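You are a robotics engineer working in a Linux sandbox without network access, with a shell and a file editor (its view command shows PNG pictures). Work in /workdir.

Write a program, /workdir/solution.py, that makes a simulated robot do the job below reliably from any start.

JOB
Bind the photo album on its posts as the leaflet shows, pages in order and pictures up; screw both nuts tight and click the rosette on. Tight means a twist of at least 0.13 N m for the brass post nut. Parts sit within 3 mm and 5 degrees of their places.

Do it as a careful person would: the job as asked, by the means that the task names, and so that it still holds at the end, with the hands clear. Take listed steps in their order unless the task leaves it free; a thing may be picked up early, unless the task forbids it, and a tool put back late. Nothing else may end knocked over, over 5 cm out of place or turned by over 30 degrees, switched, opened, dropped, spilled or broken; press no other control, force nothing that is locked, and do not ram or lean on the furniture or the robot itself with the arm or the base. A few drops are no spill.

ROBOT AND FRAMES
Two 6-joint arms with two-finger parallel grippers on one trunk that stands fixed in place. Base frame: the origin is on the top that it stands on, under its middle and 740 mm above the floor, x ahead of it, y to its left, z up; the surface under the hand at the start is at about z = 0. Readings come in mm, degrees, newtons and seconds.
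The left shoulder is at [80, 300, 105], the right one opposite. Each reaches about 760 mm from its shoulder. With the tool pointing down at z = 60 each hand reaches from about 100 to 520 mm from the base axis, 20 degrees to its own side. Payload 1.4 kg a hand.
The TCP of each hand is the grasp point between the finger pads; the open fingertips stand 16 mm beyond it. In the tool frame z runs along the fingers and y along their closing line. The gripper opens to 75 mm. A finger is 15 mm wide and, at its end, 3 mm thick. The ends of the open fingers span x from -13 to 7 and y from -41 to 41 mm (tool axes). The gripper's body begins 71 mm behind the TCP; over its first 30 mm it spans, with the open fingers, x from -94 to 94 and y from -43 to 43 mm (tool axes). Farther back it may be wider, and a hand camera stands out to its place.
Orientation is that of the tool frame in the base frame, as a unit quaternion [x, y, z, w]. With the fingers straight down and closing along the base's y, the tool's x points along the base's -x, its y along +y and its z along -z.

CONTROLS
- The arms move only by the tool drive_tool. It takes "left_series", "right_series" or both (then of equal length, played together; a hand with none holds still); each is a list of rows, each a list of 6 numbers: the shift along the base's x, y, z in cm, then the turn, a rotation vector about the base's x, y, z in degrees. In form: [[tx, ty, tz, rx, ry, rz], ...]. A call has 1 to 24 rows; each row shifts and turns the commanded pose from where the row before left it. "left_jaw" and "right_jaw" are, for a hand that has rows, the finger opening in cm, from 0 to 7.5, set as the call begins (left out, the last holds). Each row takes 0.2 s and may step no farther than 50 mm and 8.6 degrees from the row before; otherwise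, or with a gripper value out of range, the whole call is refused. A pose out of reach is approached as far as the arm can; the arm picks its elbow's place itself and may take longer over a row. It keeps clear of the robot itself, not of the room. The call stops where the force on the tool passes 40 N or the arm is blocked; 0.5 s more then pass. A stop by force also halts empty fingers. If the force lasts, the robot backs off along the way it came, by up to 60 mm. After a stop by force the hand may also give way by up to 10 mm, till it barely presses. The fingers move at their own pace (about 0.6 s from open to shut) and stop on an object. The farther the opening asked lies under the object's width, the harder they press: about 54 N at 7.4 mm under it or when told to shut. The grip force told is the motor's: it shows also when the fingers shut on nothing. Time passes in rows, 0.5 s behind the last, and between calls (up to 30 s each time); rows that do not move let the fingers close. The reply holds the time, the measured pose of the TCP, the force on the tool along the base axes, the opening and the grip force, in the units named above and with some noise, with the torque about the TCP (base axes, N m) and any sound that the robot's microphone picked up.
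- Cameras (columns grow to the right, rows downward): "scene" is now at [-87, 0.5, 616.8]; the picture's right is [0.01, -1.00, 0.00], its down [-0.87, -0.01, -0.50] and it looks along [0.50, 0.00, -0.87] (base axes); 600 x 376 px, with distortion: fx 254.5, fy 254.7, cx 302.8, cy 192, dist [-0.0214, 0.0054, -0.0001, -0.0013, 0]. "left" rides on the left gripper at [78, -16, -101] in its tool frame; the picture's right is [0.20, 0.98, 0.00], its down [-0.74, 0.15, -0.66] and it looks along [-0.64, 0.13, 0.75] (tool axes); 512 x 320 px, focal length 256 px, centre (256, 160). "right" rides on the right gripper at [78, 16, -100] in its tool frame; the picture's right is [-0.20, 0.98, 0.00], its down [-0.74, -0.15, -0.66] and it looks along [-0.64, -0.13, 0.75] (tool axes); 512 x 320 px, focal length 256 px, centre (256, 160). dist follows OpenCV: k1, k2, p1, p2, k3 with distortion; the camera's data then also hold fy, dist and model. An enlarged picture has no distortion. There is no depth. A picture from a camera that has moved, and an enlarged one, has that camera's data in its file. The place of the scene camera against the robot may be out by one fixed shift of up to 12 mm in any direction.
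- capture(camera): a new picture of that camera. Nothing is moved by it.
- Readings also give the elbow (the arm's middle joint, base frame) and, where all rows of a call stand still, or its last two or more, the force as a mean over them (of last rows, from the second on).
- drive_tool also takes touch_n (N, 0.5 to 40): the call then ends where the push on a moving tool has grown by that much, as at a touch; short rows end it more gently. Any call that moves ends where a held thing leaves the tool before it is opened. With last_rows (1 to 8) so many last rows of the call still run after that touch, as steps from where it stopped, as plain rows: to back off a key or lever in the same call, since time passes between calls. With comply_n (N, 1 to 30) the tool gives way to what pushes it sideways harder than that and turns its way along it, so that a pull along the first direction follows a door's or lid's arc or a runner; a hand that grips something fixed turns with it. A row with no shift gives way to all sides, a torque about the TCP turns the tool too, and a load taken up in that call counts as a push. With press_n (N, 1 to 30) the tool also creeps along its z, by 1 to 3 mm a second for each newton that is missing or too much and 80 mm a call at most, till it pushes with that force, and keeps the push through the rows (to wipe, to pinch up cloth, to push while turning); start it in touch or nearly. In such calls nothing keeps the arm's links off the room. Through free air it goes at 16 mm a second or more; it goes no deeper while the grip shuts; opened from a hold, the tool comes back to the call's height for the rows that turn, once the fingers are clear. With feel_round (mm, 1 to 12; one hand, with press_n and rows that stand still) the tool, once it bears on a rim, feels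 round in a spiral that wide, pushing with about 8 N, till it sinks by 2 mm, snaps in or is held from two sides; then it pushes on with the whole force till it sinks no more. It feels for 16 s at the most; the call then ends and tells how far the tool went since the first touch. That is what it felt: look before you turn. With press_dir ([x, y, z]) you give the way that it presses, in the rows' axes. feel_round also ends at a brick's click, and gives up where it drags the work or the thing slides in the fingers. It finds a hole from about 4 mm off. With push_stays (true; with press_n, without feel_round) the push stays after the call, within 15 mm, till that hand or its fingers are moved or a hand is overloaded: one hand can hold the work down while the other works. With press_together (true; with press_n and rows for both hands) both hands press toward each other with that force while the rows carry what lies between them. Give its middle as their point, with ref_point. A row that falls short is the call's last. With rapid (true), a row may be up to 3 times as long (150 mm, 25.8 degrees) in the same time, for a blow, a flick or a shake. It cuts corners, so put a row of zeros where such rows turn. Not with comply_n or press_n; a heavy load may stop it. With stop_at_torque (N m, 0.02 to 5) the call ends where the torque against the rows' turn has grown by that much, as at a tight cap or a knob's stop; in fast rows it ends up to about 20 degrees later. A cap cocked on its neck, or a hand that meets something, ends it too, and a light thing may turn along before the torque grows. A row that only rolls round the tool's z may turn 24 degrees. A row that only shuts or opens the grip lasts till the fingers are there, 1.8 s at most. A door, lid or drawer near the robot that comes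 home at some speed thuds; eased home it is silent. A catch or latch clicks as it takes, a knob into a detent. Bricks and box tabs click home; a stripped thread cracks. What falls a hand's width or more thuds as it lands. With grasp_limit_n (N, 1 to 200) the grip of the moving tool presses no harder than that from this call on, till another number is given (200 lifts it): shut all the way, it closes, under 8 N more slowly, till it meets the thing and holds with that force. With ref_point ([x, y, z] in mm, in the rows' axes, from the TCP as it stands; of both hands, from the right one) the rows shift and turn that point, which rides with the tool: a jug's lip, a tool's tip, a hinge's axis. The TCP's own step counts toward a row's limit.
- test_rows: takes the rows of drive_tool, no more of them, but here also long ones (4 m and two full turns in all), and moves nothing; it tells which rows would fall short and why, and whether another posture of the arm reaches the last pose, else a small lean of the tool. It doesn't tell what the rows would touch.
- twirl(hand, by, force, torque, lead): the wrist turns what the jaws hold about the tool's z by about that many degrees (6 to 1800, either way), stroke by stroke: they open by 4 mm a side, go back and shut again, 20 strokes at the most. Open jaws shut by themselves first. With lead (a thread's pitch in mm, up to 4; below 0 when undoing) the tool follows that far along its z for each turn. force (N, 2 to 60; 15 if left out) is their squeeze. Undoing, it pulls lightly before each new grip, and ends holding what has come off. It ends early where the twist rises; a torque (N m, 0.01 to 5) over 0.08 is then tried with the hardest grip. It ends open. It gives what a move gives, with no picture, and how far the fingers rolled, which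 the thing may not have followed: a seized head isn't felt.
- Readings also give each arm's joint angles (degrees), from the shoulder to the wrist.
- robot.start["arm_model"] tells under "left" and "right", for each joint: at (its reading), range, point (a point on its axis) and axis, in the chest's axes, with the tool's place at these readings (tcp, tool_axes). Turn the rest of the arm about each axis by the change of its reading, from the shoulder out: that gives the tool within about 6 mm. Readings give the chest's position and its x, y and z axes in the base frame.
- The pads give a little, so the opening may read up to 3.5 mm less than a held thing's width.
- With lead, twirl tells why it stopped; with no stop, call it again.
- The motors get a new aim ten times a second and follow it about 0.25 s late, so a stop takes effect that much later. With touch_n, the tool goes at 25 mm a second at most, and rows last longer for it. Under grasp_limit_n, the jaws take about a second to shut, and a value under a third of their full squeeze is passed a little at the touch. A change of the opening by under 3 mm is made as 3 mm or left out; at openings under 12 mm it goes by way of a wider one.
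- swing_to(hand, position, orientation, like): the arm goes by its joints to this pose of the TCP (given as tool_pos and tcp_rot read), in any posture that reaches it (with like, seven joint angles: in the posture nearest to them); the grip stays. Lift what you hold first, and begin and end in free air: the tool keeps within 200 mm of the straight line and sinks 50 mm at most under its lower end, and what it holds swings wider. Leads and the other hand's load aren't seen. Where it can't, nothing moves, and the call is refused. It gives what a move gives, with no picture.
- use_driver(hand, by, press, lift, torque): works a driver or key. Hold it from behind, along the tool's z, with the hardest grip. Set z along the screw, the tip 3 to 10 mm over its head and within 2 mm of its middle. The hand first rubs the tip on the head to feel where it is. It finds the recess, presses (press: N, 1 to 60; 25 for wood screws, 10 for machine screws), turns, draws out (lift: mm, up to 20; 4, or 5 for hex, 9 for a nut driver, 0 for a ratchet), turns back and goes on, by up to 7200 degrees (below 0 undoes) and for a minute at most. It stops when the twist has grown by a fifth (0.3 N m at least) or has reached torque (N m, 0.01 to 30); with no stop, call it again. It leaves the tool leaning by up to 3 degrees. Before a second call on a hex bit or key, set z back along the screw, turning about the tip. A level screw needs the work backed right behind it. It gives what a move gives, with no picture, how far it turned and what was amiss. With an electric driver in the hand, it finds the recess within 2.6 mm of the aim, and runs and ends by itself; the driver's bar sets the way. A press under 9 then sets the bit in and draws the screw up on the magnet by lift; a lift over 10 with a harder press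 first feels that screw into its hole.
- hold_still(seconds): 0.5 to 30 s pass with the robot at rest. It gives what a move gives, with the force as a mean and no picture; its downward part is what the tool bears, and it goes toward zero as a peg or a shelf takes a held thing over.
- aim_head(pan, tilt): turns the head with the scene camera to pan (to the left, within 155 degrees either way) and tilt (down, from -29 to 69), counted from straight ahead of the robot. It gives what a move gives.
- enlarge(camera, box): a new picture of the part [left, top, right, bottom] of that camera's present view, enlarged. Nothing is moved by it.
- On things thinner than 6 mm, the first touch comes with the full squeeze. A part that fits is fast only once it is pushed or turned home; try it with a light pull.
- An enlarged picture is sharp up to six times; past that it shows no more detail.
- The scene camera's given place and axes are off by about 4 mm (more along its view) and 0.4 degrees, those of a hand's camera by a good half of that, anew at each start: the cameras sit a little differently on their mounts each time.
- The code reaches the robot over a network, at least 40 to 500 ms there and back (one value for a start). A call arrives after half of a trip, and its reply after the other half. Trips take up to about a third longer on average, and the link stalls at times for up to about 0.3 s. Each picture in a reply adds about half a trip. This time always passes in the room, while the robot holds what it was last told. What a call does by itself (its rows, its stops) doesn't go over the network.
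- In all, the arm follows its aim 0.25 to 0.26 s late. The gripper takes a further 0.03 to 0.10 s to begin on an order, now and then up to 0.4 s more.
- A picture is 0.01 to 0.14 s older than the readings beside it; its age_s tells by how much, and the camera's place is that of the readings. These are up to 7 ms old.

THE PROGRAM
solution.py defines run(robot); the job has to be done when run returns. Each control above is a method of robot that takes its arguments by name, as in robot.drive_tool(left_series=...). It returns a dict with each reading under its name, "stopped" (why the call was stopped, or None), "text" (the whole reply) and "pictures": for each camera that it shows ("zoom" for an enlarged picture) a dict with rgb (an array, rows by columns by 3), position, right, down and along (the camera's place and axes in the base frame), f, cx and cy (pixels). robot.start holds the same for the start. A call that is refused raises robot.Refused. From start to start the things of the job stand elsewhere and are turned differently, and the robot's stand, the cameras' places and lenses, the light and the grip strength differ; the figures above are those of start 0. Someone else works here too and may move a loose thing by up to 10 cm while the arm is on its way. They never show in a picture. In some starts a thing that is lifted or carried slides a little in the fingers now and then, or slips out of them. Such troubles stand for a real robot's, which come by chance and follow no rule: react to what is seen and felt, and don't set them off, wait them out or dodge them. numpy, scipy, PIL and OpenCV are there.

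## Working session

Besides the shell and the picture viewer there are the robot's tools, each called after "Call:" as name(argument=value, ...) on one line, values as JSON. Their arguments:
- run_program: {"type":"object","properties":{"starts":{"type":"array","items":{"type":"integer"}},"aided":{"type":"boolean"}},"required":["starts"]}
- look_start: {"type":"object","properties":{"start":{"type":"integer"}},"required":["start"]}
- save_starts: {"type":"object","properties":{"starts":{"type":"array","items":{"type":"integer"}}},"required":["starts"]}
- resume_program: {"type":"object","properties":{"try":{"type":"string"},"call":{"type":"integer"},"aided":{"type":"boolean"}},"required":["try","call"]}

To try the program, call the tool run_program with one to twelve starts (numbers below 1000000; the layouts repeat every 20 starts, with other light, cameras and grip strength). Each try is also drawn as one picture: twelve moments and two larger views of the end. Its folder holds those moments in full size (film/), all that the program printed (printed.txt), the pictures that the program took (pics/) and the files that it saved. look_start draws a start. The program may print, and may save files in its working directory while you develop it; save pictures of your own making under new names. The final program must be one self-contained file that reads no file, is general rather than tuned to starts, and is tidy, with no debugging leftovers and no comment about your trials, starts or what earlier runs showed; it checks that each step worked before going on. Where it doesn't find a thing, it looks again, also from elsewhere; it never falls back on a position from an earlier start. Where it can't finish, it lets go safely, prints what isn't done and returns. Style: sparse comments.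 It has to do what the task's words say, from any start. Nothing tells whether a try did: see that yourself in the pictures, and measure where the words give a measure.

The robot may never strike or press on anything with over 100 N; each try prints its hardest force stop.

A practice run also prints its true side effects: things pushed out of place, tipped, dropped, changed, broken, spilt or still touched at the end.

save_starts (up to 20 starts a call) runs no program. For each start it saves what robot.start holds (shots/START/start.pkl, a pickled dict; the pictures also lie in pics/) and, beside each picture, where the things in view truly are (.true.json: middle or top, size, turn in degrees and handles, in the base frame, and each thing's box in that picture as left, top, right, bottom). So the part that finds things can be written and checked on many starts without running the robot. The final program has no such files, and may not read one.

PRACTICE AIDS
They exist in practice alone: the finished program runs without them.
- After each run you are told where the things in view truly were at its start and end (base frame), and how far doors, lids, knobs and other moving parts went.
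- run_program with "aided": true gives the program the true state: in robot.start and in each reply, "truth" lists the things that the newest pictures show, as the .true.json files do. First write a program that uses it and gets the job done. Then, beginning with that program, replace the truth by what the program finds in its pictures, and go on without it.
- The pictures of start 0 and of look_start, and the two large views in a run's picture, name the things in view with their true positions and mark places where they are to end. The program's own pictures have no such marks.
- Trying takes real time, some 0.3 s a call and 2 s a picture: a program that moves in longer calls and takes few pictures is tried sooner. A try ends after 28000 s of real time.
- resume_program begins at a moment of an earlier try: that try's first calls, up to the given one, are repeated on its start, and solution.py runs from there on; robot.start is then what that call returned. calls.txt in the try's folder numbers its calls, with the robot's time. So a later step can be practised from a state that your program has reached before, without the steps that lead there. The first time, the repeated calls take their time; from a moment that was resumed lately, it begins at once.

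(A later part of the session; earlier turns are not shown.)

```bash
cd /workdir && cat src/4_job.py src/7_fit.py
```

```text
LYING = spread((8, 8, 0.05), (0.02, 0.02, 6))
BOARD = ((-154, 208), (-282, 282))


def around(thing, margin):
    points = thing.points()
    return block(*zip(points.min(0) - margin, points.max(0) + margin))


class Job:
    def __init__(self, robot):
        self.robot, self.head = robot, Head(robot)
        self.arms = [Arm(robot, 'left'), Arm(robot, 'right')]
        self.loose, self.stack, self.rounds, self.fitted = [], [], [], []
        self.back = self.posts = self.board = self.fixtures = None
        self.hold = self.eye = self.placer = self.berth = None
        self.disturbed, self.done = False, 0

    def other(self, arm):
        return self.arms[1 - self.arms.index(arm)]

    def landmarks(self):
        return self.loose + [self.stack[-1] if self.stack else self.back, self.posts]

    def inside_mat(self, point):
        """How far inside the mat's edge a point lies."""
        x, y, _ = carry(inv(self.board), point)
        return min(x - BOARD[0][0], BOARD[0][1] - x, y - BOARD[1][0], BOARD[1][1] - y)

    def heights(self, *without):
        """A plan of how high things stand on and round the board, in cells of 2 mm, each thing with a margin."""
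        things = [t for t in self.loose + self.stack + self.rounds + self.fitted + [self.posts] if t not in without]
        plan = np.zeros((500, 700), np.float32)
        for points in sorted(self.fixtures + [carry(t.T, p) for t in things for _, p in t.shapes], key=lambda p: p[:, 2].max()):
            hull = cv2.convexHull(self.cells(points)[:, ::-1].copy())
            cv2.fillConvexPoly(plan, hull, points[:, 2].max())
            cv2.polylines(plan, [hull], True, points[:, 2].max(), 2)
        x, y = np.mgrid[-500:500:2, -700:700:2]
        leaflet, neighbours = 1.6 * (x - BOARD[0][1]) + 5, 45.0 * (np.abs(y) > BOARD[1][1] + 30)
        return np.maximum(plan, np.maximum(leaflet, neighbours))

    def cells(self, points):
        return np.clip(carry(inv(self.board), points)[:, :2] / 2 + (250, 350), 0, (499, 699)).round().astype(np.int32)

    def clearance(self, plan, T, hand):
        """By how much the points of a hand stay over the plan; its body is given more room than its fingers."""
        points = carry(T, hand)
        return (points[:, 2] - plan[tuple(self.cells(points).T)] - 3 * (hand[:, 2] < -20)).min()

    def confirm(self, thing, views, play=spread((8, 8, 8), (0.5, 0.5, 6))):
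        """Fits a rough find in an enlarged scene picture and tells whether it is what it seemed."""
        view = next((v for v in views if v.sees(around(thing, 6)).all()), None)
        if view is None:
            view = self.head.look(around(thing, 12))
            views.append(view)
        fit = Fit([view], [thing], {thing: play}, (6, 3, 1.5, 1))
        DBG.log('confirm', thing.kind, thing.p, heading(thing.T), fit.count(), fit.edges[0].holes)  #dbg
        return fit.holds(share=0.55) and (thing.kind == 'back' or max(fit.edges[0].holes, default=0) > 0.4)

    def lay(self, thing, z):
        """Slides a flat part along the scene camera's line of sight till it lies level at that height."""
        eye = self.head.camera.p
        thing.T = shift(*(eye + (thing.p - eye) * (z - eye[2]) / (thing.p[2] - eye[2]))) @ spin(z=heading(thing.T))

    def survey(self):
        """Finds the album and the flat parts, and corrects the scene camera by their known sizes."""
        for arm in self.arms:
            arm.park(80)
        for pan in (12, 35, -15):
            self.head.aim(pan, 55)
            xs, ys = (150, 560), (-330 + 8 * (pan - 12), 600 + 8 * (pan - 12))
            wide = self.head.look(block(xs, ys, (MAT,)))
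            self.head.cast[:] = colour_cast(wide, xs, ys)
            views, self.loose = [], []
            self.back = next((t for t in spot_flat(wide, 'back', xs, ys, MAT, 4) if self.has_posts(t, views)), None)
            if self.back is None:
                continue
            xs, ys = self.back.p[0] + np.array([-220, 200]), self.back.p[1] + np.array([-300, 300])
            wide = self.head.look(block(xs, ys, (MAT,)))
            for kind in sorted(set(LEAFLET)):
                for thing in spot_flat(wide, kind, xs, ys, RAILS, LEAFLET.count(kind) + 3):
                    wanted = sum(t.kind == kind for t in self.loose) < LEAFLET.count(kind)
                    if wanted and np.linalg.norm(thing.p - self.back.p) > 40 and self.confirm(thing, views):
                        self.loose.append(thing)
            if len(self.loose) >= 6:
                break
        else:
            raise Trouble('the album and its parts were not found')
        things = self.loose + [self.back]
        for thing in things:
            self.lay(thing, MAT if thing is self.back else RAILS)
        was = self.head.camera.T  #dbg
        Fit(views, things, {self.head.camera: spread((0.1, 0.1, 10), (0.5, 0.5, 0.01)), **{t: LYING for t in things}}, (3, 2, 1, 1))
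        self.posts = Thing('posts', self.back.T.copy())
        self.board = shift(z=-self.back.p[2]) @ level(self.back.T)
        self.fixtures = [carry(self.board, block(*BOARD, (MAT,))), carry(self.board, block((-37, 37), (-84, 84), (RAILS,)))]
        if len(self.loose) < len(LEAFLET):
            self.review()
        for thing in (t for t in self.loose if not t.astray):
            w = max(15, half_width(thing.kind) - 3)
            self.fixtures += [carry(thing.T, block((-w, w), (y - 4, y + 4), (0,))) for y in (-44, 44)]
        DBG.log('head', between(was, self.head.camera.T) * [1, 1, 1, 57.3, 57.3, 57.3], 'cast', self.head.cast)  #dbg
        for t in things + [self.posts]: DBG.log(t.kind, t.p, heading(t.T))  #dbg

    def review(self):
        """Checks that the loose flat parts still lie where they did, and looks for those that are missing."""
        wanted = LEAFLET[len(self.stack):]
        xs, ys = self.back.p[0] + np.array([-260, 210]), self.back.p[1] + np.array([-340, 340])
        for degrees in (80, 20):
            for arm in self.arms:
                arm.park(degrees)
            views = []
            self.loose = [t for t in self.loose if not t.astray and self.confirm(t, views, spread((1, 1, 0.05), (0.02, 0.02, 1)))]
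            wide = self.head.look(block(xs, ys, (MAT,)))
            for kind in sorted(set(wanted)):
                for thing in (t for z in (RAILS, MAT + 40) for t in spot_flat(wide, kind, xs, ys, z, 8)):
                    same = [t for t in self.loose if t.kind == kind]
                    if len(same) >= wanted.count(kind):
                        break
                    if self.confirm(thing, views, spread((10, 10, 15), (8, 8, 6))):
                        if all(np.linalg.norm((thing.p - t.p)[:2]) > 8 for t in same + [t for t in self.stack + [self.back] if HUES[t.kind] == HUES[kind]]):
                            thing.astray = lean(thing.T) > 3 or abs(thing.p[2] - RAILS) > 4
                            if not thing.astray:
                                self.lay(thing, RAILS)
                            self.loose.append(thing)
                            DBG.log('astray', kind, thing.p, heading(thing.T), lean(thing.T), DBG.truth(self.robot, kind))  #dbg
            if len(self.loose) == len(wanted):
                return

    def has_posts(self, back, views):
        if not self.confirm(back, views):
            return False
        view = self.head.look(around(Thing('posts', back.T), 25))
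        brass = likeness(view.colours(view.rgb), 'posts').astype(np.float32)
        near = block(np.arange(-3, 4), np.arange(-3, 4), POST_TOP - np.arange(2, 9)).reshape(49, 7, 3)
        for T in (back.T, back.T @ spin(z=180)):
            DBG.log('brass', [view.sample(brass, view.project(carry(T, near + (x, y, 0)))[0]).mean(1).max() for x, y in POSTS])  #dbg
            if all(view.sample(brass, view.project(carry(T, near + (x, y, 0)))[0]).mean(1).max() > 0.5 for x, y in POSTS):
                back.T = T
                return True
        return False

    def locate(self, arm, view, without=None):
        """Finds the true pose of a hand's camera from the things in its view, and lets the arm learn from it."""
        things = [t for t in self.landmarks() if t is not without]
        camera, guess = view.camera, view.camera.T
        for search in ([9] if arm.views == 0 else [0, 4]):
            camera.T = guess
            if search:
                swing_camera(view, things, search)
            rough = search or arm.views < 4
            fit = Fit([view], things, {camera: spread(10, 3) if rough else spread(2, 0.5)}, (10, 6, 3, 1.5, 1) if rough else (4, 2, 1, 1))
            DBG.log('locate', arm.side, search, fit.count())  #dbg
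            if fit.holds(hits=100, share=0.45):
                arm.learn_camera(camera.T, fit.covariance(camera))
                return True
        camera.T = guess
        return False

    def calibrate(self, arm):
        self.other(arm).park()
        views = []
        for x, y, yaw, tilt in ((0, 150, 90, -10), (-20, 90, 50, 0), (-60, 200, 10, -20), (10, 130, 105, 5), (-90, 100, 60, -30), (40, 160, 90, -25)):
            y = arm.sign * np.clip(arm.sign * self.back.p[1] + y, 10, 400)
            T = shift(self.back.p[0] + x, y, 135) @ pointing(-arm.sign * yaw, tilt)
            for _ in range(4):
                if arm.room(arm.solve(T)) > 3:
                    arm.travel(T, 75)
                    view = arm.look()
                    if not views:
                        arm.cast[:] = colour_cast(view, self.back.p[0] + np.array([-150, 180]), self.back.p[1] + np.array([-270, 270]))
                    self.locate(arm, view)
                    views.append(view)
                    break
                T = shift(-25, 0, -5) @ T
        if arm.views < 2:
            raise Trouble(f'the {arm.side} hand camera does not recognise the board')
        arm.learn_fingers(views)
        DBG.log('errors', arm.side, np.degrees(arm.errors[:6]), arm.errors[12:15], arm.errors[18:21], arm.errors[24:], 'cast', arm.cast)  #dbg


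SNUG, TIGHT, FIRM = 0.1, 0.13, 0.28


class Binder(Handler):
    """Screws the nuts down and clicks the rosette on. Places 0 and 1 are the posts, place 2 is the stud."""

    def target(self, k):
        if k < 2:
            return carry(self.posts.T, (*POSTS[k], POST_TOP))
        return carry(self.stack[-1].T, (*STUD, thickness('cover') + STUD_HEIGHT))

    def over(self, k, yaw, height):
        """The upright tool pose that has the held part's underside that high over a post or the stud."""
        R = pointing(yaw)
        return shift(*(self.target(k) + height * UP - carry(R, self.hold[:3, 3]))) @ R

    def anchor(self, arm, others=()):
        """Corrects a hand's pose by its own view of the cover; gives the view, or None."""
        cover = self.stack[-1]
        view = arm.look(np.vstack([around(cover, 3), carry(arm.T, block((-25, 25), (-25, 25), (0, 25)))]))
        for nut in self.fitted:
            view.hide(nut.points(), 2)
        fit = Fit([view], [cover, *others], {view.camera: spread((3, 3, 2), 0.3)}, (5, 2, 1, 1))
        DBG.log('   anchor', between(arm.T @ arm.seat(), view.camera.T) * DEG, fit.count())  #dbg
        if not fit.holds(hits=45, share=0.27):
            return None
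        arm.fix = view.camera.T @ inv(arm.T @ arm.seat()) @ arm.fix
        return view

    def from_side(self, arm, points):
        view = self.other(arm).look(points, 6)
        view.camera = self.eye
        arm.mask(view)
        return view

    def track_round(self, arm, thing, k):
        """Measures the held part against the album with both hands' cameras."""
        for reach in (2.5, 4, 6):
            own, point = self.anchor(arm), self.target(k)
            thing.T = arm.T @ self.hold
            if own is not None:
                side = self.from_side(arm, np.vstack([around(thing, 12), point]))
                side.hide(point + lathe([(3, 0), (3, -12)], n=8), 1)
                fit = Fit([own, side], [thing], {thing: spread(2, 2 if k < 2 else 0.3)}, (reach, 2, 1, 1))
                DBG.log('   track', between(arm.T @ self.hold, thing.T) * DEG, fit.count(thing, own), fit.count(thing, side), 'in hand', carry(inv(arm.T), middle(thing)), 'miss', thing.p - point, 'lean', lean(thing.T), arm.force)  #dbg
                if all(fit.holds(thing, view, 8, 0.25) for view in (own, side)):
                    self.hold = inv(arm.T) @ thing.T
                    return thing.p - point
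            arm.rest()
        raise Trouble(f'the {thing.kind} is not seen in the fingers')

    def put_on(self, arm, thing, k, depth):
        """Lines the held part up over a post or the stud and slides it on that far."""
        yaw = max((-105, -90, -120, -135, -75), key=lambda a: min(4, *(arm.room(arm.solve(self.over(k, a, h))) for h in (0, 16))))
        arm.travel(arm.within_reach(hover(shift(y=170 * arm.sign) @ self.over(2, yaw, 0))))
        self.watch(self.other(arm))
        self.sight_posts(arm)
        arm.travel(hover(self.over(k, yaw, 0)))
        self.placer = arm
        pushes = 0
        for i in range(24):
            miss = self.track_round(arm, thing, k)
            if miss[2] < -depth:
                return
            if miss[2] < 4 and np.linalg.norm(miss[:2]) < (0.7 + 0.04 * i if miss[2] > -1.5 else 2) and pushes < 4:
                pushes, gain, height = pushes + 1, 0.5, min(miss[2], 1) - 3.5
            else:
                pushes, gain, height = 0, 0.8, 2.5
            arm.slide(between(arm.T, self.over(k, yaw, height)) * [gain, gain, 1, 1, 1, 0], pace=4)
        raise Trouble(f'the {thing.kind} does not go on')

    def at_post(self, arm, k, yaw):
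        """The tool pose that has the pads on a nut on post k, leaning outward if the arm's reach asks for that."""
        top = self.target(k)
        across = np.cross(unit((top - arm.pivots[0]) * [1, 1, 0]), UP)
        for angle in np.radians(np.arange(0, 10, 0.5)):
            T = pose(top, turn(across * angle)) @ pointing(yaw) @ shift(2, 0, -11.5 if k < 2 else -14)
            if arm.room(arm.solve(T)) > 2.5:
                break
        return T

    def arc(self, arm, k, end, step):
        start = end + (heading(arm.T) - end) % 360 - 180
        start -= 360 * round((start - self.yaw_to(arm, k)) / 360)
        return [self.at_post(arm, k, yaw) for yaw in np.linspace(start, end, int(abs(end - start) / step) + 2)]

    def yaw_to(self, arm, k):
        return np.degrees(arm.facing(self.target(k))[0] * arm.axes[0, 2])

    def depth(self, arm, thing, k):
        """How far a part's underside is below the tip of its post or stud; 0 if it isn't seen there."""
        tip = self.target(k)
        view = self.from_side(arm, tip + block(*[(-25, 25)] * 3))
        thing.T = shift(*(tip - thing.p)[:2]) @ thing.T
        play, across = spread((0.3, 0.3, 3), 0.2), unit(np.cross(UP, tip - view.camera.p))
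        play[:3, :3] += 4 * np.outer(across, across)
        fit = Fit([view], [thing], {thing: play}, (5, 2, 1))
        DBG.log('depth', thing.p - tip, fit.count(), DBG.truth(self.robot, thing.kind))  #dbg
        return (tip[2] - thing.p[2]) * fit.holds(hits=15, share=0.2)

    def regrip(self, arm, nut, k, yaw, squeeze, look=False):
        arm.trace(self.arc(arm, k, yaw, 23), rapid=True)
        for _ in range(2):
            if look:
                self.anchor(arm, [nut])
            if apart(arm.T, self.at_post(arm, k, yaw))[0] > 1.5:
                arm.move(self.at_post(arm, k, yaw), within=1.5)
            arm.jaw(0, grasp_limit_n=squeeze)
            DBG.log('regrip', between(self.at_post(arm, k, yaw), arm.T) * DEG, arm.gap, arm.force)  #dbg
            if abs(arm.gap + 1 - 2 * RADIUS['nut']) < 3:
                return
            arm.jaw(40)
            look = True
        raise Trouble('the fingers do not find the nut on its post')

    def wind(self, arm, k, yaw, torque, drop):
        """Turns the gripped nut clockwise to that yaw or till the twist reaches the torque, and lets go."""
        fast = torque <= SNUG
        poses = self.arc(arm, k, yaw, 15 if fast else 3)
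        poses = [shift(z=-drop * i / len(poses)) @ T for i, T in enumerate(poses)]
        stop = arm.trace(poses, catch_up=False, rapid=fast, stop_at_torque=torque)['stopped'] or ''
        DBG.log('wind', torque, stop[:60], heading(arm.T) % 360 - 180, between(poses[-1], arm.T)[:3], arm.gap, arm.force, arm.twist)  #dbg
        arm.jaw(40)
        return stop

    def tighten(self, arm, nut, k):
        """Short pulls under the hardest grip, till two of them meet the torque. A weak grip slips before FIRM."""
        ahead, met = self.yaw_to(arm, k), 0
        for torque in (FIRM,) * 5 + (TIGHT + 0.05,) * 3:
            self.regrip(arm, nut, k, ahead + 70, 200, True)
            met += 'torque' in self.wind(arm, k, ahead + 40, torque, 0)
            if met == 2:
                return True
        return False

    def screw(self, arm, nut, k):
        """Runs a nut down in long strokes under a light grip and tightens it."""
        ahead, drop = self.yaw_to(arm, k), 1.0
        arm.jaw(40)
        for stroke in range(32):
            self.regrip(arm, nut, k, ahead + 95, 25, stroke == 0)
            if self.wind(arm, k, ahead - 95, SNUG, drop) and self.tighten(arm, nut, k):
                break
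            if stroke % 3 == 2:
                drop = 3.0 if 0 < self.depth(arm, nut, k) < 7 else 1.0
        else:
            raise Trouble('a nut does not come tight')
        arm.move(arm.within_reach(shift(z=24) @ arm.T))
        if self.depth(arm, nut, k) < 9:
            raise Trouble('a nut is tight but not down on the cover')

    def resume(self, arm, kind, k):
        """The part that an earlier go has left on a post or the stud, with the open fingers round it; or None."""
        T = self.at_post(arm, k, self.yaw_to(arm, k) - 60)
        arm.travel(self.beside(arm, T), 45)
        self.watch(self.other(arm))
        self.sight_posts(arm)
        for depth in (6, 10):
            thing = Thing(kind, shift(*self.target(k) - depth * UP))
            if self.depth(arm, thing, k) > 2:
                arm.travel(arm.within_reach(hover(T)))
                self.anchor(arm, [thing])
                arm.move(T, within=1.5)
                return thing
        return None

    def mount(self, kind, k):
        """Gets a round part on its post or stud with the nearer arm, and leaves the hand there."""
        arm = self.nearer()
        thing = self.resume(arm, kind, k) if self.placer and not arm.load else None
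        if thing is None:
            thing = arm.load or self.fetch(kind, arm)
            DBG.save(self)  #dbg
            self.put_on(arm, thing, k, 5 if k < 2 else 3.5)
        return arm, thing

    def fit_nut(self, k):
        arm, nut = self.mount('nut', k)
        self.screw(arm, nut, k)
        self.fitted.append(nut)

    def click_on(self):
        """Presses the rosette on its stud a little harder each time, till it snaps."""
        arm, rosette = self.mount('rosette', 2)
        if not (arm.load or arm.grip(rosette, 2 * RADIUS['rosette'])):
            raise Trouble('the fingers do not find the rosette on its stud')
        aim = arm.T[2, 3]
        for _ in range(16):
            reply, aim = arm.slide(np.r_[0, 0, -2, 0, 0, 0], pace=2), aim - 2
            DBG.log('press', arm.T[:3, 3], lean(arm.T), arm.force)  #dbg
            snapped = 'snap' in str(reply.get('heard'))
            if snapped or reply['stopped'] or arm.force[2] > 34:
                break
        if not reply['stopped']:
            arm.slide(np.r_[0, 0, max(0, arm.T[2, 3] - aim - 3), 0, 0, 0], pace=4)
        arm.release()
        arm.slide(np.r_[0, 0, 25, 0, 0, 0])
        if self.depth(arm, rosette, 2) < (4.5 if snapped else 6.6):
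            raise Trouble('the rosette has not clicked on')
        self.fitted.append(rosette)

    def engaged(self, arm):
        """Whether the round part in a hand is on its post or stud, so that a pull would lift the album."""
        if not arm.load or arm.load.kind not in RADIUS:
            return False
        miss = (arm.T @ self.hold)[:3, 3] - self.target(len(self.fitted))
        return np.linalg.norm(miss[:2]) < 3 and miss[2] < -2.5

    def lift_clear(self, arm):
        arm.rest()
        if self.engaged(arm) or (not arm.load and arm.gap < 60):
            arm.release()
        arm.rise()

    def fold_away(self, arm):
        if arm.load:
            arm.put_back()
            self.placer = None
        arm.park()

    def recover(self, keep):
        """Gets both hands clear. Unless it is to be kept for another go, a held part goes back to where it lay."""
        arms = sorted(self.arms, key=lambda a: (bool(a.load), -np.linalg.norm(a.T[:3, 3] - (self.posts.p if self.posts else 0))))
        for action, arm in product((self.lift_clear, self.fold_away), arms):
            try:
                if action == self.lift_clear or not (keep and arm.load):
                    action(arm)
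            except (Trouble, self.robot.Refused) as trouble:
                print(f'While clearing the {arm.side} hand: {trouble}.')

    def work(self):
        steps = [('finding the album', self.survey), ('finding the small parts', self.scan)]
        steps += [(f'calibrating the {arm.side} arm', self.calibrate, arm) for arm in self.arms]
        steps += [(f'the {kind} part', self.add, kind) for kind in LEAFLET]
        steps += [('the first nut', self.fit_nut, 0), ('the second nut', self.fit_nut, 1), ('the rosette', self.click_on)]
        failures = 0
        while self.done < len(steps) and failures < 6:
            DBG.save(self)  #dbg
            name, step, *arguments = steps[self.done]
            try:
                step(*arguments)
                self.done, failures, self.disturbed, self.placer = self.done + 1, 0, False, None
            except (Trouble, self.robot.Refused) as trouble:
                print(f'Trouble with {name}: {trouble}.')
                DBG.log('TROUBLE', traceback.format_exc()[-600:])  #dbg
                failures, self.disturbed = failures + 1, True
                self.recover(keep=failures % 2)
        self.recover(keep=False)
        print('Not done: ' + ', '.join(step[0] for step in steps[self.done:]) + '.' if self.done < len(steps) else 'The album is bound.')
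```

```bash
cd /workdir && cat src/6_round.py && grep -vE "track|miss \[" runs/042_start61/log.txt | grep -E "^\[|^Trouble" | cut -c1-230 | sed -n '1,200p' | tail -90
```

```text
STEEPEST = 38.0


class Handler(Stacker):
    """Finds the nuts and the rosette, and regrips them on the mat till they sit upright in the fingers."""

    def leans(self, kind, point):
        """The angles that a round part can rest at: any at the mat's edge or next to something, else only a few."""
        ring = np.array(point) + lathe([(4, 0), (9, 0), (14, 0)], n=12)
        if np.ptp(self.heights(*self.rounds)[tuple(self.cells(ring).T)]) > 1:
            return range(20, 170, 14)
        return (48, 90) if kind == 'nut' else (90,)

    def screen(self, view, point=None):
        """Hides the album and the flat parts in a view; with a point, only those nearer than that."""
        for thing in self.loose + self.stack + self.fitted:
            if point is None or np.linalg.norm(thing.p - view.camera.p) < np.linalg.norm(point - view.camera.p):
                view.hide(thing.points(), 1)
        return view

    def note_rounds(self, view, kinds, closer):
        """Adds the round parts that show in a view; `closer` gives an enlarged view of a point."""
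        corners = carry(self.board, block((-340, 200), (-300, 300), (0,)))
        for kind in kinds:
            for point in spot_round(view, kind, *list(zip(corners.min(0), corners.max(0)))[:2]):
                x, y, _ = carry(inv(self.board), point)
                if x < BOARD[0][1] and abs(y) < 300 and all(np.linalg.norm((middle(t) - point)[:2]) > 16 for t in self.rounds):
                    near = self.screen(closer(point + block(*[(-32, 32)] * 3)), point)
                    thing = read_round(kind, [near], point, self.leans(kind, point))
                    if thing is not None:
                        thing.views = [near]
                        self.rounds.append(self.grounded(thing, near))

    def grounded(self, thing, view):
        """Slides a part along the line of sight till it rests on the mat or the table."""
        floor = MAT if self.inside_mat(middle(thing)) > (-5 if lean(thing.T) % 180 < 5 else 8) else TABLE
        ray = middle(thing) - view.camera.p
        low = carry(thing.T, lathe([(RADIUS[thing.kind], 0)]))[:, 2].min() if thing.kind == 'rosette' else np.inf
        thing.T = shift(*ray * (floor - min(low, thing.points()[:, 2].min())) / ray[2]) @ thing.T
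        return thing

    def lacking(self):
        have = [t.kind for t in self.rounds + self.fitted]
        return [kind for kind, count in (('nut', 2), ('rosette', 1)) if have.count(kind) < count]

    def scan(self):
        """Looks for the missing round parts with the scene camera."""
        for xs, ys in ((a, b) for a in ((-340, -60), (-100, 210)) for b in ((-300, 20), (-20, 300))):
            if self.lacking():
                view = self.screen(self.head.look(carry(self.board, block(xs, ys, (14,)))))
                self.note_rounds(view, self.lacking(), self.head.look)

    def search(self, kind):
        """A round part of that kind: a known one, else one found with the arms folded away or by a hand's camera."""
        def known():
            return next((t for t in self.rounds if t.kind == kind), None)

        for degrees in (20, 80):
            if known() is None:
                for arm in self.arms:
                    arm.park(degrees)
                self.scan()
        for arm in sorted(self.arms, key=lambda a: np.linalg.norm(a.pivots[0] - self.posts.p)):
            poses = [shift(*arm.pivots[0, :2], 150) @ spin(z=arm.sign * a) @ shift(x=230) @ pointing(0, 35) for a in (50, 0, -50, -100)]
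            poses += [arm.within_reach(self.board @ shift(x, arm.sign * y, 140) @ pointing(-arm.sign * 45, 0)) for x, y in ((30, 0), (40, 160))]
            for T in poses:
                if known() is None and arm.room(arm.solve(T)) > 1:
                    self.other(arm).park()
                    arm.travel(T, 75)
                    self.note_rounds(self.screen(arm.look()), [kind], arm.look)
        if known() is None:
            raise Trouble(f'no {kind} is to be seen')
        return known()

    def grip_pose(self, thing, yaw, tilt):
        """The tool pose that has the finger pads on a round part's rim, the tips just off the floor."""
        R, w, centre = pointing(yaw, tilt), abs(tilt) / 45, middle(thing)
        corner = min(carry(R, TIP), key=lambda c: c[2])
        anchor = carry(R, (-1.5, 0, FINGERTIP)) * (1 - w) + corner * w
        height = max(centre[2] - 6 - w, thing.points()[:, 2].min() + (2.5 if thing.kind == 'nut' else 0.5))
        return shift(*(centre - anchor)[:2], height - corner[2]) @ R

    def righting(self, axis, tilt):
        """The tilt at which to set down a part with this axis in the tool's frame, and how many grips then remain."""
        def outcome(t):
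            angle = np.degrees(np.arccos(np.clip(carry(pointing(0, t), axis)[2], -1, 1)))
            left = 1 + angle / 40 if angle < 24 else 2 + abs(angle - 90) / 40 if 72 < angle < 108 else 3 if angle > 172 else 9
            return left + abs(t) / 400, t

        return min(outcome(t) for t in np.r_[tilt, np.linspace(-STEEPEST, STEEPEST, 39)])

    def set_down_pose(self, thing, arm, T, tilt, upright, user):
        """Where on the bare mat an arm that grips a part at T can set it down at a tilt, and go on from there."""
        plan, hand, hold = self.heights(thing), skin(2 * RADIUS[thing.kind] + 16), inv(T) @ thing.T
        choices = []
        for spot in carry(self.board, block((-125, -90), (-100, -50, 0, 50, 100), (MAT,))):
            if plan[tuple(self.cells(spot + lathe([(0, 0), (14, 0), (28, 0)], n=12)).T)].max() > MAT + 1:
                continue
            if user.room(user.solve(shift(*spot[:2], 40) @ pointing(np.degrees(user.facing(spot)[0] * user.axes[0, 2])))) < 3:
                continue
            for yaw in range(-120, 121, 30):
                poses = []
                for t in (tilt,) if upright else (tilt, -STEEPEST, STEEPEST):
                    held = Thing(thing.kind, pointing(yaw, t) @ hold)
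                    low = min(held.points()[:, 2].min() - 2 * (thing.kind == 'rosette'), carry(pointing(yaw, t), TIP)[:, 2].min() - 1.5)
                    poses.append(shift(*(spot - middle(held))[:2], MAT - low) @ pointing(yaw, t))
                if min(self.clearance(plan, P, hand) for P in poses) > 0:
                    room = min(arm.room(arm.solve(Q)) for P in poses for Q in (P, hover(P)))
                    choices.append((min(room, 15) + min(np.linalg.norm((spot - arm.pivots[0])[:2]), 300) / 30 - 99 * (room < 2), poses))
        for score, poses in sorted(choices, key=lambda c: -c[0])[:6]:
            if score > 0 and arm.allows([hover(poses[0]), poses[0]] + [Q for P in poses[1:] for Q in (hover(P), P)]):
                return poses[0]
        return None

    def ways(self, thing, user):
        """Grips on a round part, best first, as (arm, yaw, tilt, rise, tilt to set it down at or None, ends upright)."""
        axis, plan, hand = thing.T[:3, 2], self.heights(thing), skin(2 * RADIUS[thing.kind] + 16)
        if abs(axis[2]) < 0.99:
            yaws = np.degrees(np.arctan2(axis[1], axis[0])) + np.array([0, 180])
        else:
            yaws = np.arange(0, 360, 15) if thing.kind == 'nut' else heading(thing.T) + np.arange(15, 360, 30)
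        choices = []
        for yaw in yaws:
            for tilt in (0, -12, 12, -22, 22, -30, 30, -STEEPEST, STEEPEST):
                T = self.grip_pose(thing, yaw, tilt)
                rise = max(0, 0.5 - self.clearance(plan, T, hand))
                if rise > (7 if thing.kind == 'nut' or axis[2] < 0.99 else 5):
                    continue
                left, after = self.righting(axis @ T[:3, :3], tilt)
                for arm in self.arms:
                    room = arm.room(arm.solve(T))
                    room = min(room, arm.room(arm.solve(hover(T)))) if room > 1 else room
                    final = arm is user and tilt == 0 and axis[2] > 0.999 and rise < (1.5 if thing.kind == 'nut' else 1)
                    cost = (0 if final else left) + rise / 8 + max(0, rise - 3) + abs(tilt) / 150 - min(room, 20) / 50
                    if room > 1:
                        choices.append((cost, (arm, yaw, tilt, rise, None if final else after, left < 1.9)))
        return [way for _, way in sorted(choices, key=lambda c: c[0])]

    def plan_round(self, thing, user):
        """The best of those grips that the robot's own body leaves room for, with the pose to set the part down at."""
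        ways, refused = self.ways(thing, user), []
        for arm, yaw, tilt, rise, after, upright in ways:
            if len(refused) > 60 or any(a is arm and t == tilt and abs(y - yaw) < 20 for a, y, t in refused):
                continue
            T = shift(z=rise) @ self.grip_pose(thing, yaw, tilt)
            self.other(arm).park()
            if arm.allows([hover(T), shift(z=25) @ T, T]):
                down = None if after is None else self.set_down_pose(thing, arm, T, after, upright, user)
                DBG.log('plan', thing.kind, middle(thing), thing.T[:3, 2], arm.side, yaw, tilt, rise, after, len(refused), down is None or (down[:3, 3], heading(down) + 180))  #dbg
                if after is None or down is not None:
                    return arm, yaw, tilt, rise, down
            refused.append((arm, yaw, tilt))
        raise Trouble(f'the {thing.kind} cannot be gripped where it lies')

    def look_again(self, arm, thing):
        """Measures a round part with a hand's camera; false if it lies otherwise than thought, or is gone."""
        was, axis = middle(thing), thing.T[:3, 2]
        view = self.screen(arm.look(was + block(*[(-36, 36)] * 3)), was)
        spots = spot_round(view, thing.kind, was[0] + np.array([-14, 14]), was[1] + np.array([-14, 14]), was[2])
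        spot = min(spots, key=lambda p: np.linalg.norm(p - was), default=was)
        if np.linalg.norm(spot - was) > 12:
            thing.views = []
        found = read_round(thing.kind, thing.views[-3:] + [view], spot, self.leans(thing.kind, spot))
        if found is None:
            self.rounds.remove(thing)
            return False
        thing.T, thing.views = found.T, thing.views + [view]
        return thing.T[:3, 2] @ axis > 0.98 and np.linalg.norm(middle(thing) - was) < 14

    def holds(self, arm, thing):
        """Checks by the opening and the hand's camera that a round part is in the fingers, and notes where."""
        thing.T = arm.T @ self.hold
        view = arm.look(middle(thing) + block(*[(-30, 30)] * 3))
        fit = Fit([view], [thing], {thing: spread(2, 2)}, (4, 2, 1))
        DBG.log('holds', arm.gap, carry(inv(arm.T), middle(thing)), between(arm.T @ self.hold, thing.T) * DEG, fit.count())  #dbg
        self.hold = inv(arm.T) @ thing.T
        return abs(arm.gap + 1 - 2 * RADIUS[thing.kind]) < 4 and fit.holds(hits=8, share=0.25)

    def fetch(self, kind, user):
        """Ends with a nut or the rosette upright in the fingers of that arm, clear of everything."""
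        for _ in range(14):
            thing = self.search(kind)
            arm, yaw, tilt, rise, down = self.plan_round(thing, user)

            def grip():
                return shift(z=rise) @ self.grip_pose(thing, yaw, tilt)

            arm.travel(hover(grip()), 75)
            if tilt > -25 and not self.look_again(arm, thing):
                continue
            arm.move(shift(z=24) @ grip(), jaw=2 * RADIUS[kind] + 16, pace=20)
            if not self.look_again(arm, thing):
                arm.rise()
                continue
            arm.move(shift(z=8) @ grip(), pace=8)
            arm.move(grip(), pace=4, within=1.0)
            DBG.log('at grip', between(grip(), arm.T) * DEG, arm.force)  #dbg
            self.rounds.remove(thing)
            if not arm.grip(thing, 2 * RADIUS[kind]):
                arm.jaw(2 * RADIUS[kind] + 16)
                arm.rise()
                continue
            self.hold = inv(arm.T) @ thing.T
            self.hold = shift(y=-carry(self.hold, (0, 0, 9))[1]) @ self.hold
            arm.slide(np.r_[0, 0, 20, 0, 0, 0], pace=10)
            arm.move(hover(arm.T), pace=20)
            if not self.holds(arm, thing):
                arm.put_back()
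                continue
            if down is None:
                return thing
            arm.travel(hover(down))
            self.locate(arm, arm.look())
            arm.set_down(down)
            thing.T = down @ self.hold
            arm.park()
            self.note_rounds(self.screen(self.head.look(middle(thing) + block((-70, 70), (-70, 70), (0,)))), [kind], self.head.look)
            self.rounds.sort(key=lambda t: np.linalg.norm(t.p - thing.p))
        raise Trouble(f'the {kind} was not got into the fingers')
[209 223s 224r] hanging 18.0 [ 0.35 -1.   16.08 -1.26  0.81  0.1 ] [(29, 0.07), (46, 0.15)]
[209 223s 224r] hanging 24.0 [-0.23 -0.79 22.62  1.53  9.96 -0.09] [(74, 0.18), (15, 0.05)]
[209 223s 224r] hanging 30.0 [ 0.41 -0.69 29.41 -1.52  1.36  0.37] [(52, 0.12), (13, 0.04)]
[209 223s 224r] hanging 36.0 [-0.37 -0.65 32.22 -2.33 -0.61  0.32] [(60, 0.14), (4, 0.01)]
[209 223s 224r] hanging 42.0 [ 0.13 -0.42 45.73  0.4   0.02  0.03] [(122, 0.28), (19, 0.06)]
[209 223s 224r] hanging 48.0 [-0.5  -0.44 47.2   0.29 -1.02  0.  ] [(120, 0.28), (18, 0.06)]
[209 223s 224r] SAVED 209
[209 223s 224r] grips spacer right -5.55 [-0.   -7.29 12.7 ] -90.0 20.0 36.0
[212 227s 226r] locate left 0 (589, 0.75)
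[214 229s 227r] locate right 0 (326, 0.54)
[214 229s 227r] refind spacer [-0.15  0.   -0.01  0.   -0.   -0.06] (55, 0.61) [0.0]
[216 231s 229r] locate right 0 (268, 0.53)
[216 231s 229r] refind spacer [-0.3  -0.09  0.25  0.03  0.    0.12] (62, 0.47) [0.35, 0.0]
Trouble with the spacer part: the spacer part has moved.
[216 231s 229r] TROUBLE Traceback (most recent call last):
[222 244s 235r] SAVED 222
[225 249s 237r] confirm cover [422.65 279.98  19.01] -0.09 (319, 0.98) [1.0, 1.0]
[226 249s 238r] confirm green [247.81 279.81  19.  ] -0.11 (401, 0.93) [1.0, 1.0]
[227 249s 238r] confirm orange [ 421.5  -111.11   19.  ] -0.1 (407, 1.0) [1.0, 1.0]
[228 249s 239r] confirm pink [509.23 279.63  19.  ] -0.15 (338, 0.96) [1.0, 1.0]
[229 249s 239r] confirm spacer [ 348.2  -111.05   19.  ] -0.11 (203, 0.92) [1.0, 1.0]
[229 249s 239r] confirm spacer [ 298.08 -111.01   19.  ] -0.11 (210, 0.92) [1.0, 1.0]
[230 249s 240r] confirm spacer [ 247.96 -110.86   19.24] -0.09 (215, 0.91) [1.0, 1.0]
[231 249s 241r] confirm spacer [498.77  84.2   19.  ] -0.16 (180, 0.95) [1.0, 1.0]
[231 249s 241r] confirm spacer [448.65  84.22  19.  ] -0.14 (187, 0.95) [1.0, 1.0]
[232 249s 241r] confirm yellow [ 508.57 -111.25   19.  ] -0.11 (379, 1.0) [1.0, 1.0]
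[233 249s 244r] grips spacer right -5.55 [-0.   -7.29 12.7 ] -90.0 20.0 36.0
[237 261s 249r] locate left 0 (576, 0.74)
[240 269s 252r] locate right 0 (348, 0.57)
[240 269s 252r] refind spacer [ 0.01 -0.    0.03  0.    0.   -0.07] (56, 0.64) [0.0]
[242 270s 254r] locate right 0 (266, 0.52)
[242 270s 254r] refind spacer [-0.27 -0.07  0.08  0.01 -0.    0.12] (62, 0.47) [0.35, 0.0]
Trouble with the spacer part: the spacer part has moved.
[242 270s 254r] TROUBLE Traceback (most recent call last):
[248 284s 259r] SAVED 248
[251 289s 262r] confirm cover [422.65 279.97  19.01] -0.09 (320, 0.98) [1.0, 1.0]
[252 289s 263r] confirm green [247.93 279.77  18.99] -0.1 (408, 0.95) [1.0, 1.0]
[253 289s 263r] confirm orange [ 421.51 -111.1    18.99] -0.1 (407, 1.0) [1.0, 1.0]
[254 289s 264r] confirm pink [509.23 279.62  19.  ] -0.14 (337, 0.96) [1.0, 1.0]
[255 289s 264r] confirm spacer [ 348.2  -111.05   19.  ] -0.12 (202, 0.92) [1.0, 1.0]
[255 289s 264r] confirm spacer [ 298.08 -111.01   19.  ] -0.11 (210, 0.92) [1.0, 1.0]
[256 289s 265r] confirm spacer [ 247.9  -110.84   19.34] -0.08 (215, 0.91) [1.0, 1.0]
[257 289s 265r] confirm spacer [498.77  84.21  19.  ] -0.16 (180, 0.95) [1.0, 1.0]
[257 289s 265r] confirm spacer [448.65  84.22  19.  ] -0.15 (186, 0.95) [1.0, 1.0]
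[258 289s 266r] confirm yellow [ 508.57 -111.25   19.  ] -0.11 (379, 1.0) [1.0, 1.0]
[259 289s 268r] grips spacer right -5.55 [-0.   -7.29 12.7 ] -90.0 20.0 36.0
[263 301s 273r] locate left 0 (594, 0.76)
[266 308s 277r] locate right 0 (328, 0.54)
[266 308s 277r] refind spacer [ 0.02 -0.    0.    0.01  0.   -0.06] (57, 0.63) [0.0]
[268 310s 278r] locate right 0 (265, 0.52)
[268 310s 278r] refind spacer [-0.34 -0.25  0.19  0.03 -0.    0.12] (64, 0.48) [0.35, 0.0]
Trouble with the spacer part: the spacer part has moved.
[268 310s 278r] TROUBLE Traceback (most recent call last):
[274 324s 283r] SAVED 274
[277 329s 286r] confirm cover [422.65 279.97  19.02] -0.09 (319, 0.98) [1.0, 1.0]
[278 329s 287r] confirm green [247.93 279.76  18.99] -0.1 (404, 0.94) [1.0, 1.0]
[279 329s 287r] confirm orange [ 421.51 -111.11   18.99] -0.1 (407, 1.0) [1.0, 1.0]
[280 329s 288r] confirm pink [509.22 279.62  19.  ] -0.14 (337, 0.96) [1.0, 1.0]
[281 329s 288r] confirm spacer [ 348.2  -111.06   19.  ] -0.11 (202, 0.92) [1.0, 1.0]
[281 329s 288r] confirm spacer [ 298.08 -111.01   19.  ] -0.11 (210, 0.92) [1.0, 1.0]
[282 329s 289r] confirm spacer [ 247.79 -110.8    19.53] -0.06 (215, 0.91) [1.0, 1.0]
[283 329s 289r] confirm spacer [498.77  84.21  19.  ] -0.16 (180, 0.95) [1.0, 1.0]
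[283 329s 289r] confirm spacer [448.65  84.21  19.  ] -0.14 (186, 0.95) [1.0, 1.0]
[284 329s 290r] confirm yellow [ 508.57 -111.25   18.99] -0.11 (379, 1.0) [1.0, 1.0]
[285 329s 293r] grips spacer right -5.55 [-0.   -7.29 12.7 ] -90.0 20.0 36.0
[289 341s 297r] locate left 0 (587, 0.75)
[292 348s 301r] locate right 0 (328, 0.54)
[292 348s 301r] refind spacer [ 0.15 -0.   -0.02  0.   -0.   -0.1 ] (57, 0.63) [0.0]
[294 350s 302r] locate right 0 (265, 0.52)
[294 350s 302r] refind spacer [-0.28 -0.22  0.01  0.01 -0.    0.12] (62, 0.48) [0.35, 0.0]
Trouble with the spacer part: the spacer part has moved.
[294 350s 302r] TROUBLE Traceback (most recent call last):
[300 364s 310r] SAVED 300
[303 369s 313r] confirm cover [422.65 279.97  19.02] -0.09 (322, 0.99) [1.0, 1.0]
[304 369s 313r] confirm green [247.93 279.77  18.99] -0.1 (405, 0.94) [1.0, 1.0]
[305 369s 314r] confirm orange [ 421.51 -111.11   18.99] -0.1 (407, 1.0) [1.0, 1.0]
[306 369s 314r] confirm pink [509.23 279.62  19.  ] -0.14 (336, 0.96) [1.0, 1.0]
[307 369s 315r] confirm spacer [ 348.2  -111.06   19.  ] -0.12 (203, 0.93) [1.0, 1.0]
[307 369s 315r] confirm spacer [ 298.08 -111.01   19.  ] -0.11 (209, 0.92) [1.0, 1.0]
[308 369s 315r] confirm spacer [ 247.8  -110.8    19.52] -0.05 (216, 0.92) [1.0, 1.0]
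[309 369s 316r] confirm spacer [498.77  84.21  19.  ] -0.16 (182, 0.95) [1.0, 1.0]
[309 369s 316r] confirm spacer [448.66  84.22  19.  ] -0.14 (187, 0.95) [1.0, 1.0]
[310 369s 316r] confirm yellow [ 508.57 -111.25   18.99] -0.11 (379, 1.0) [1.0, 1.0]
[311 369s 319r] grips spacer right -5.55 [-0.   -7.29 12.7 ] -90.0 20.0 36.0
[315 381s 324r] locate left 0 (568, 0.73)
[318 388s 327r] locate right 0 (341, 0.56)
[318 388s 327r] refind spacer [ 0.08 -0.    0.    0.    0.   -0.09] (56, 0.63) [0.0]
[320 390s 328r] locate right 0 (263, 0.51)
[320 390s 328r] refind spacer [-0.28 -0.25  0.08  0.03 -0.    0.16] (62, 0.47) [0.35, 0.0]
Trouble with the spacer part: the spacer part has moved.
```

View /workdir/runs/042_start61/film.png

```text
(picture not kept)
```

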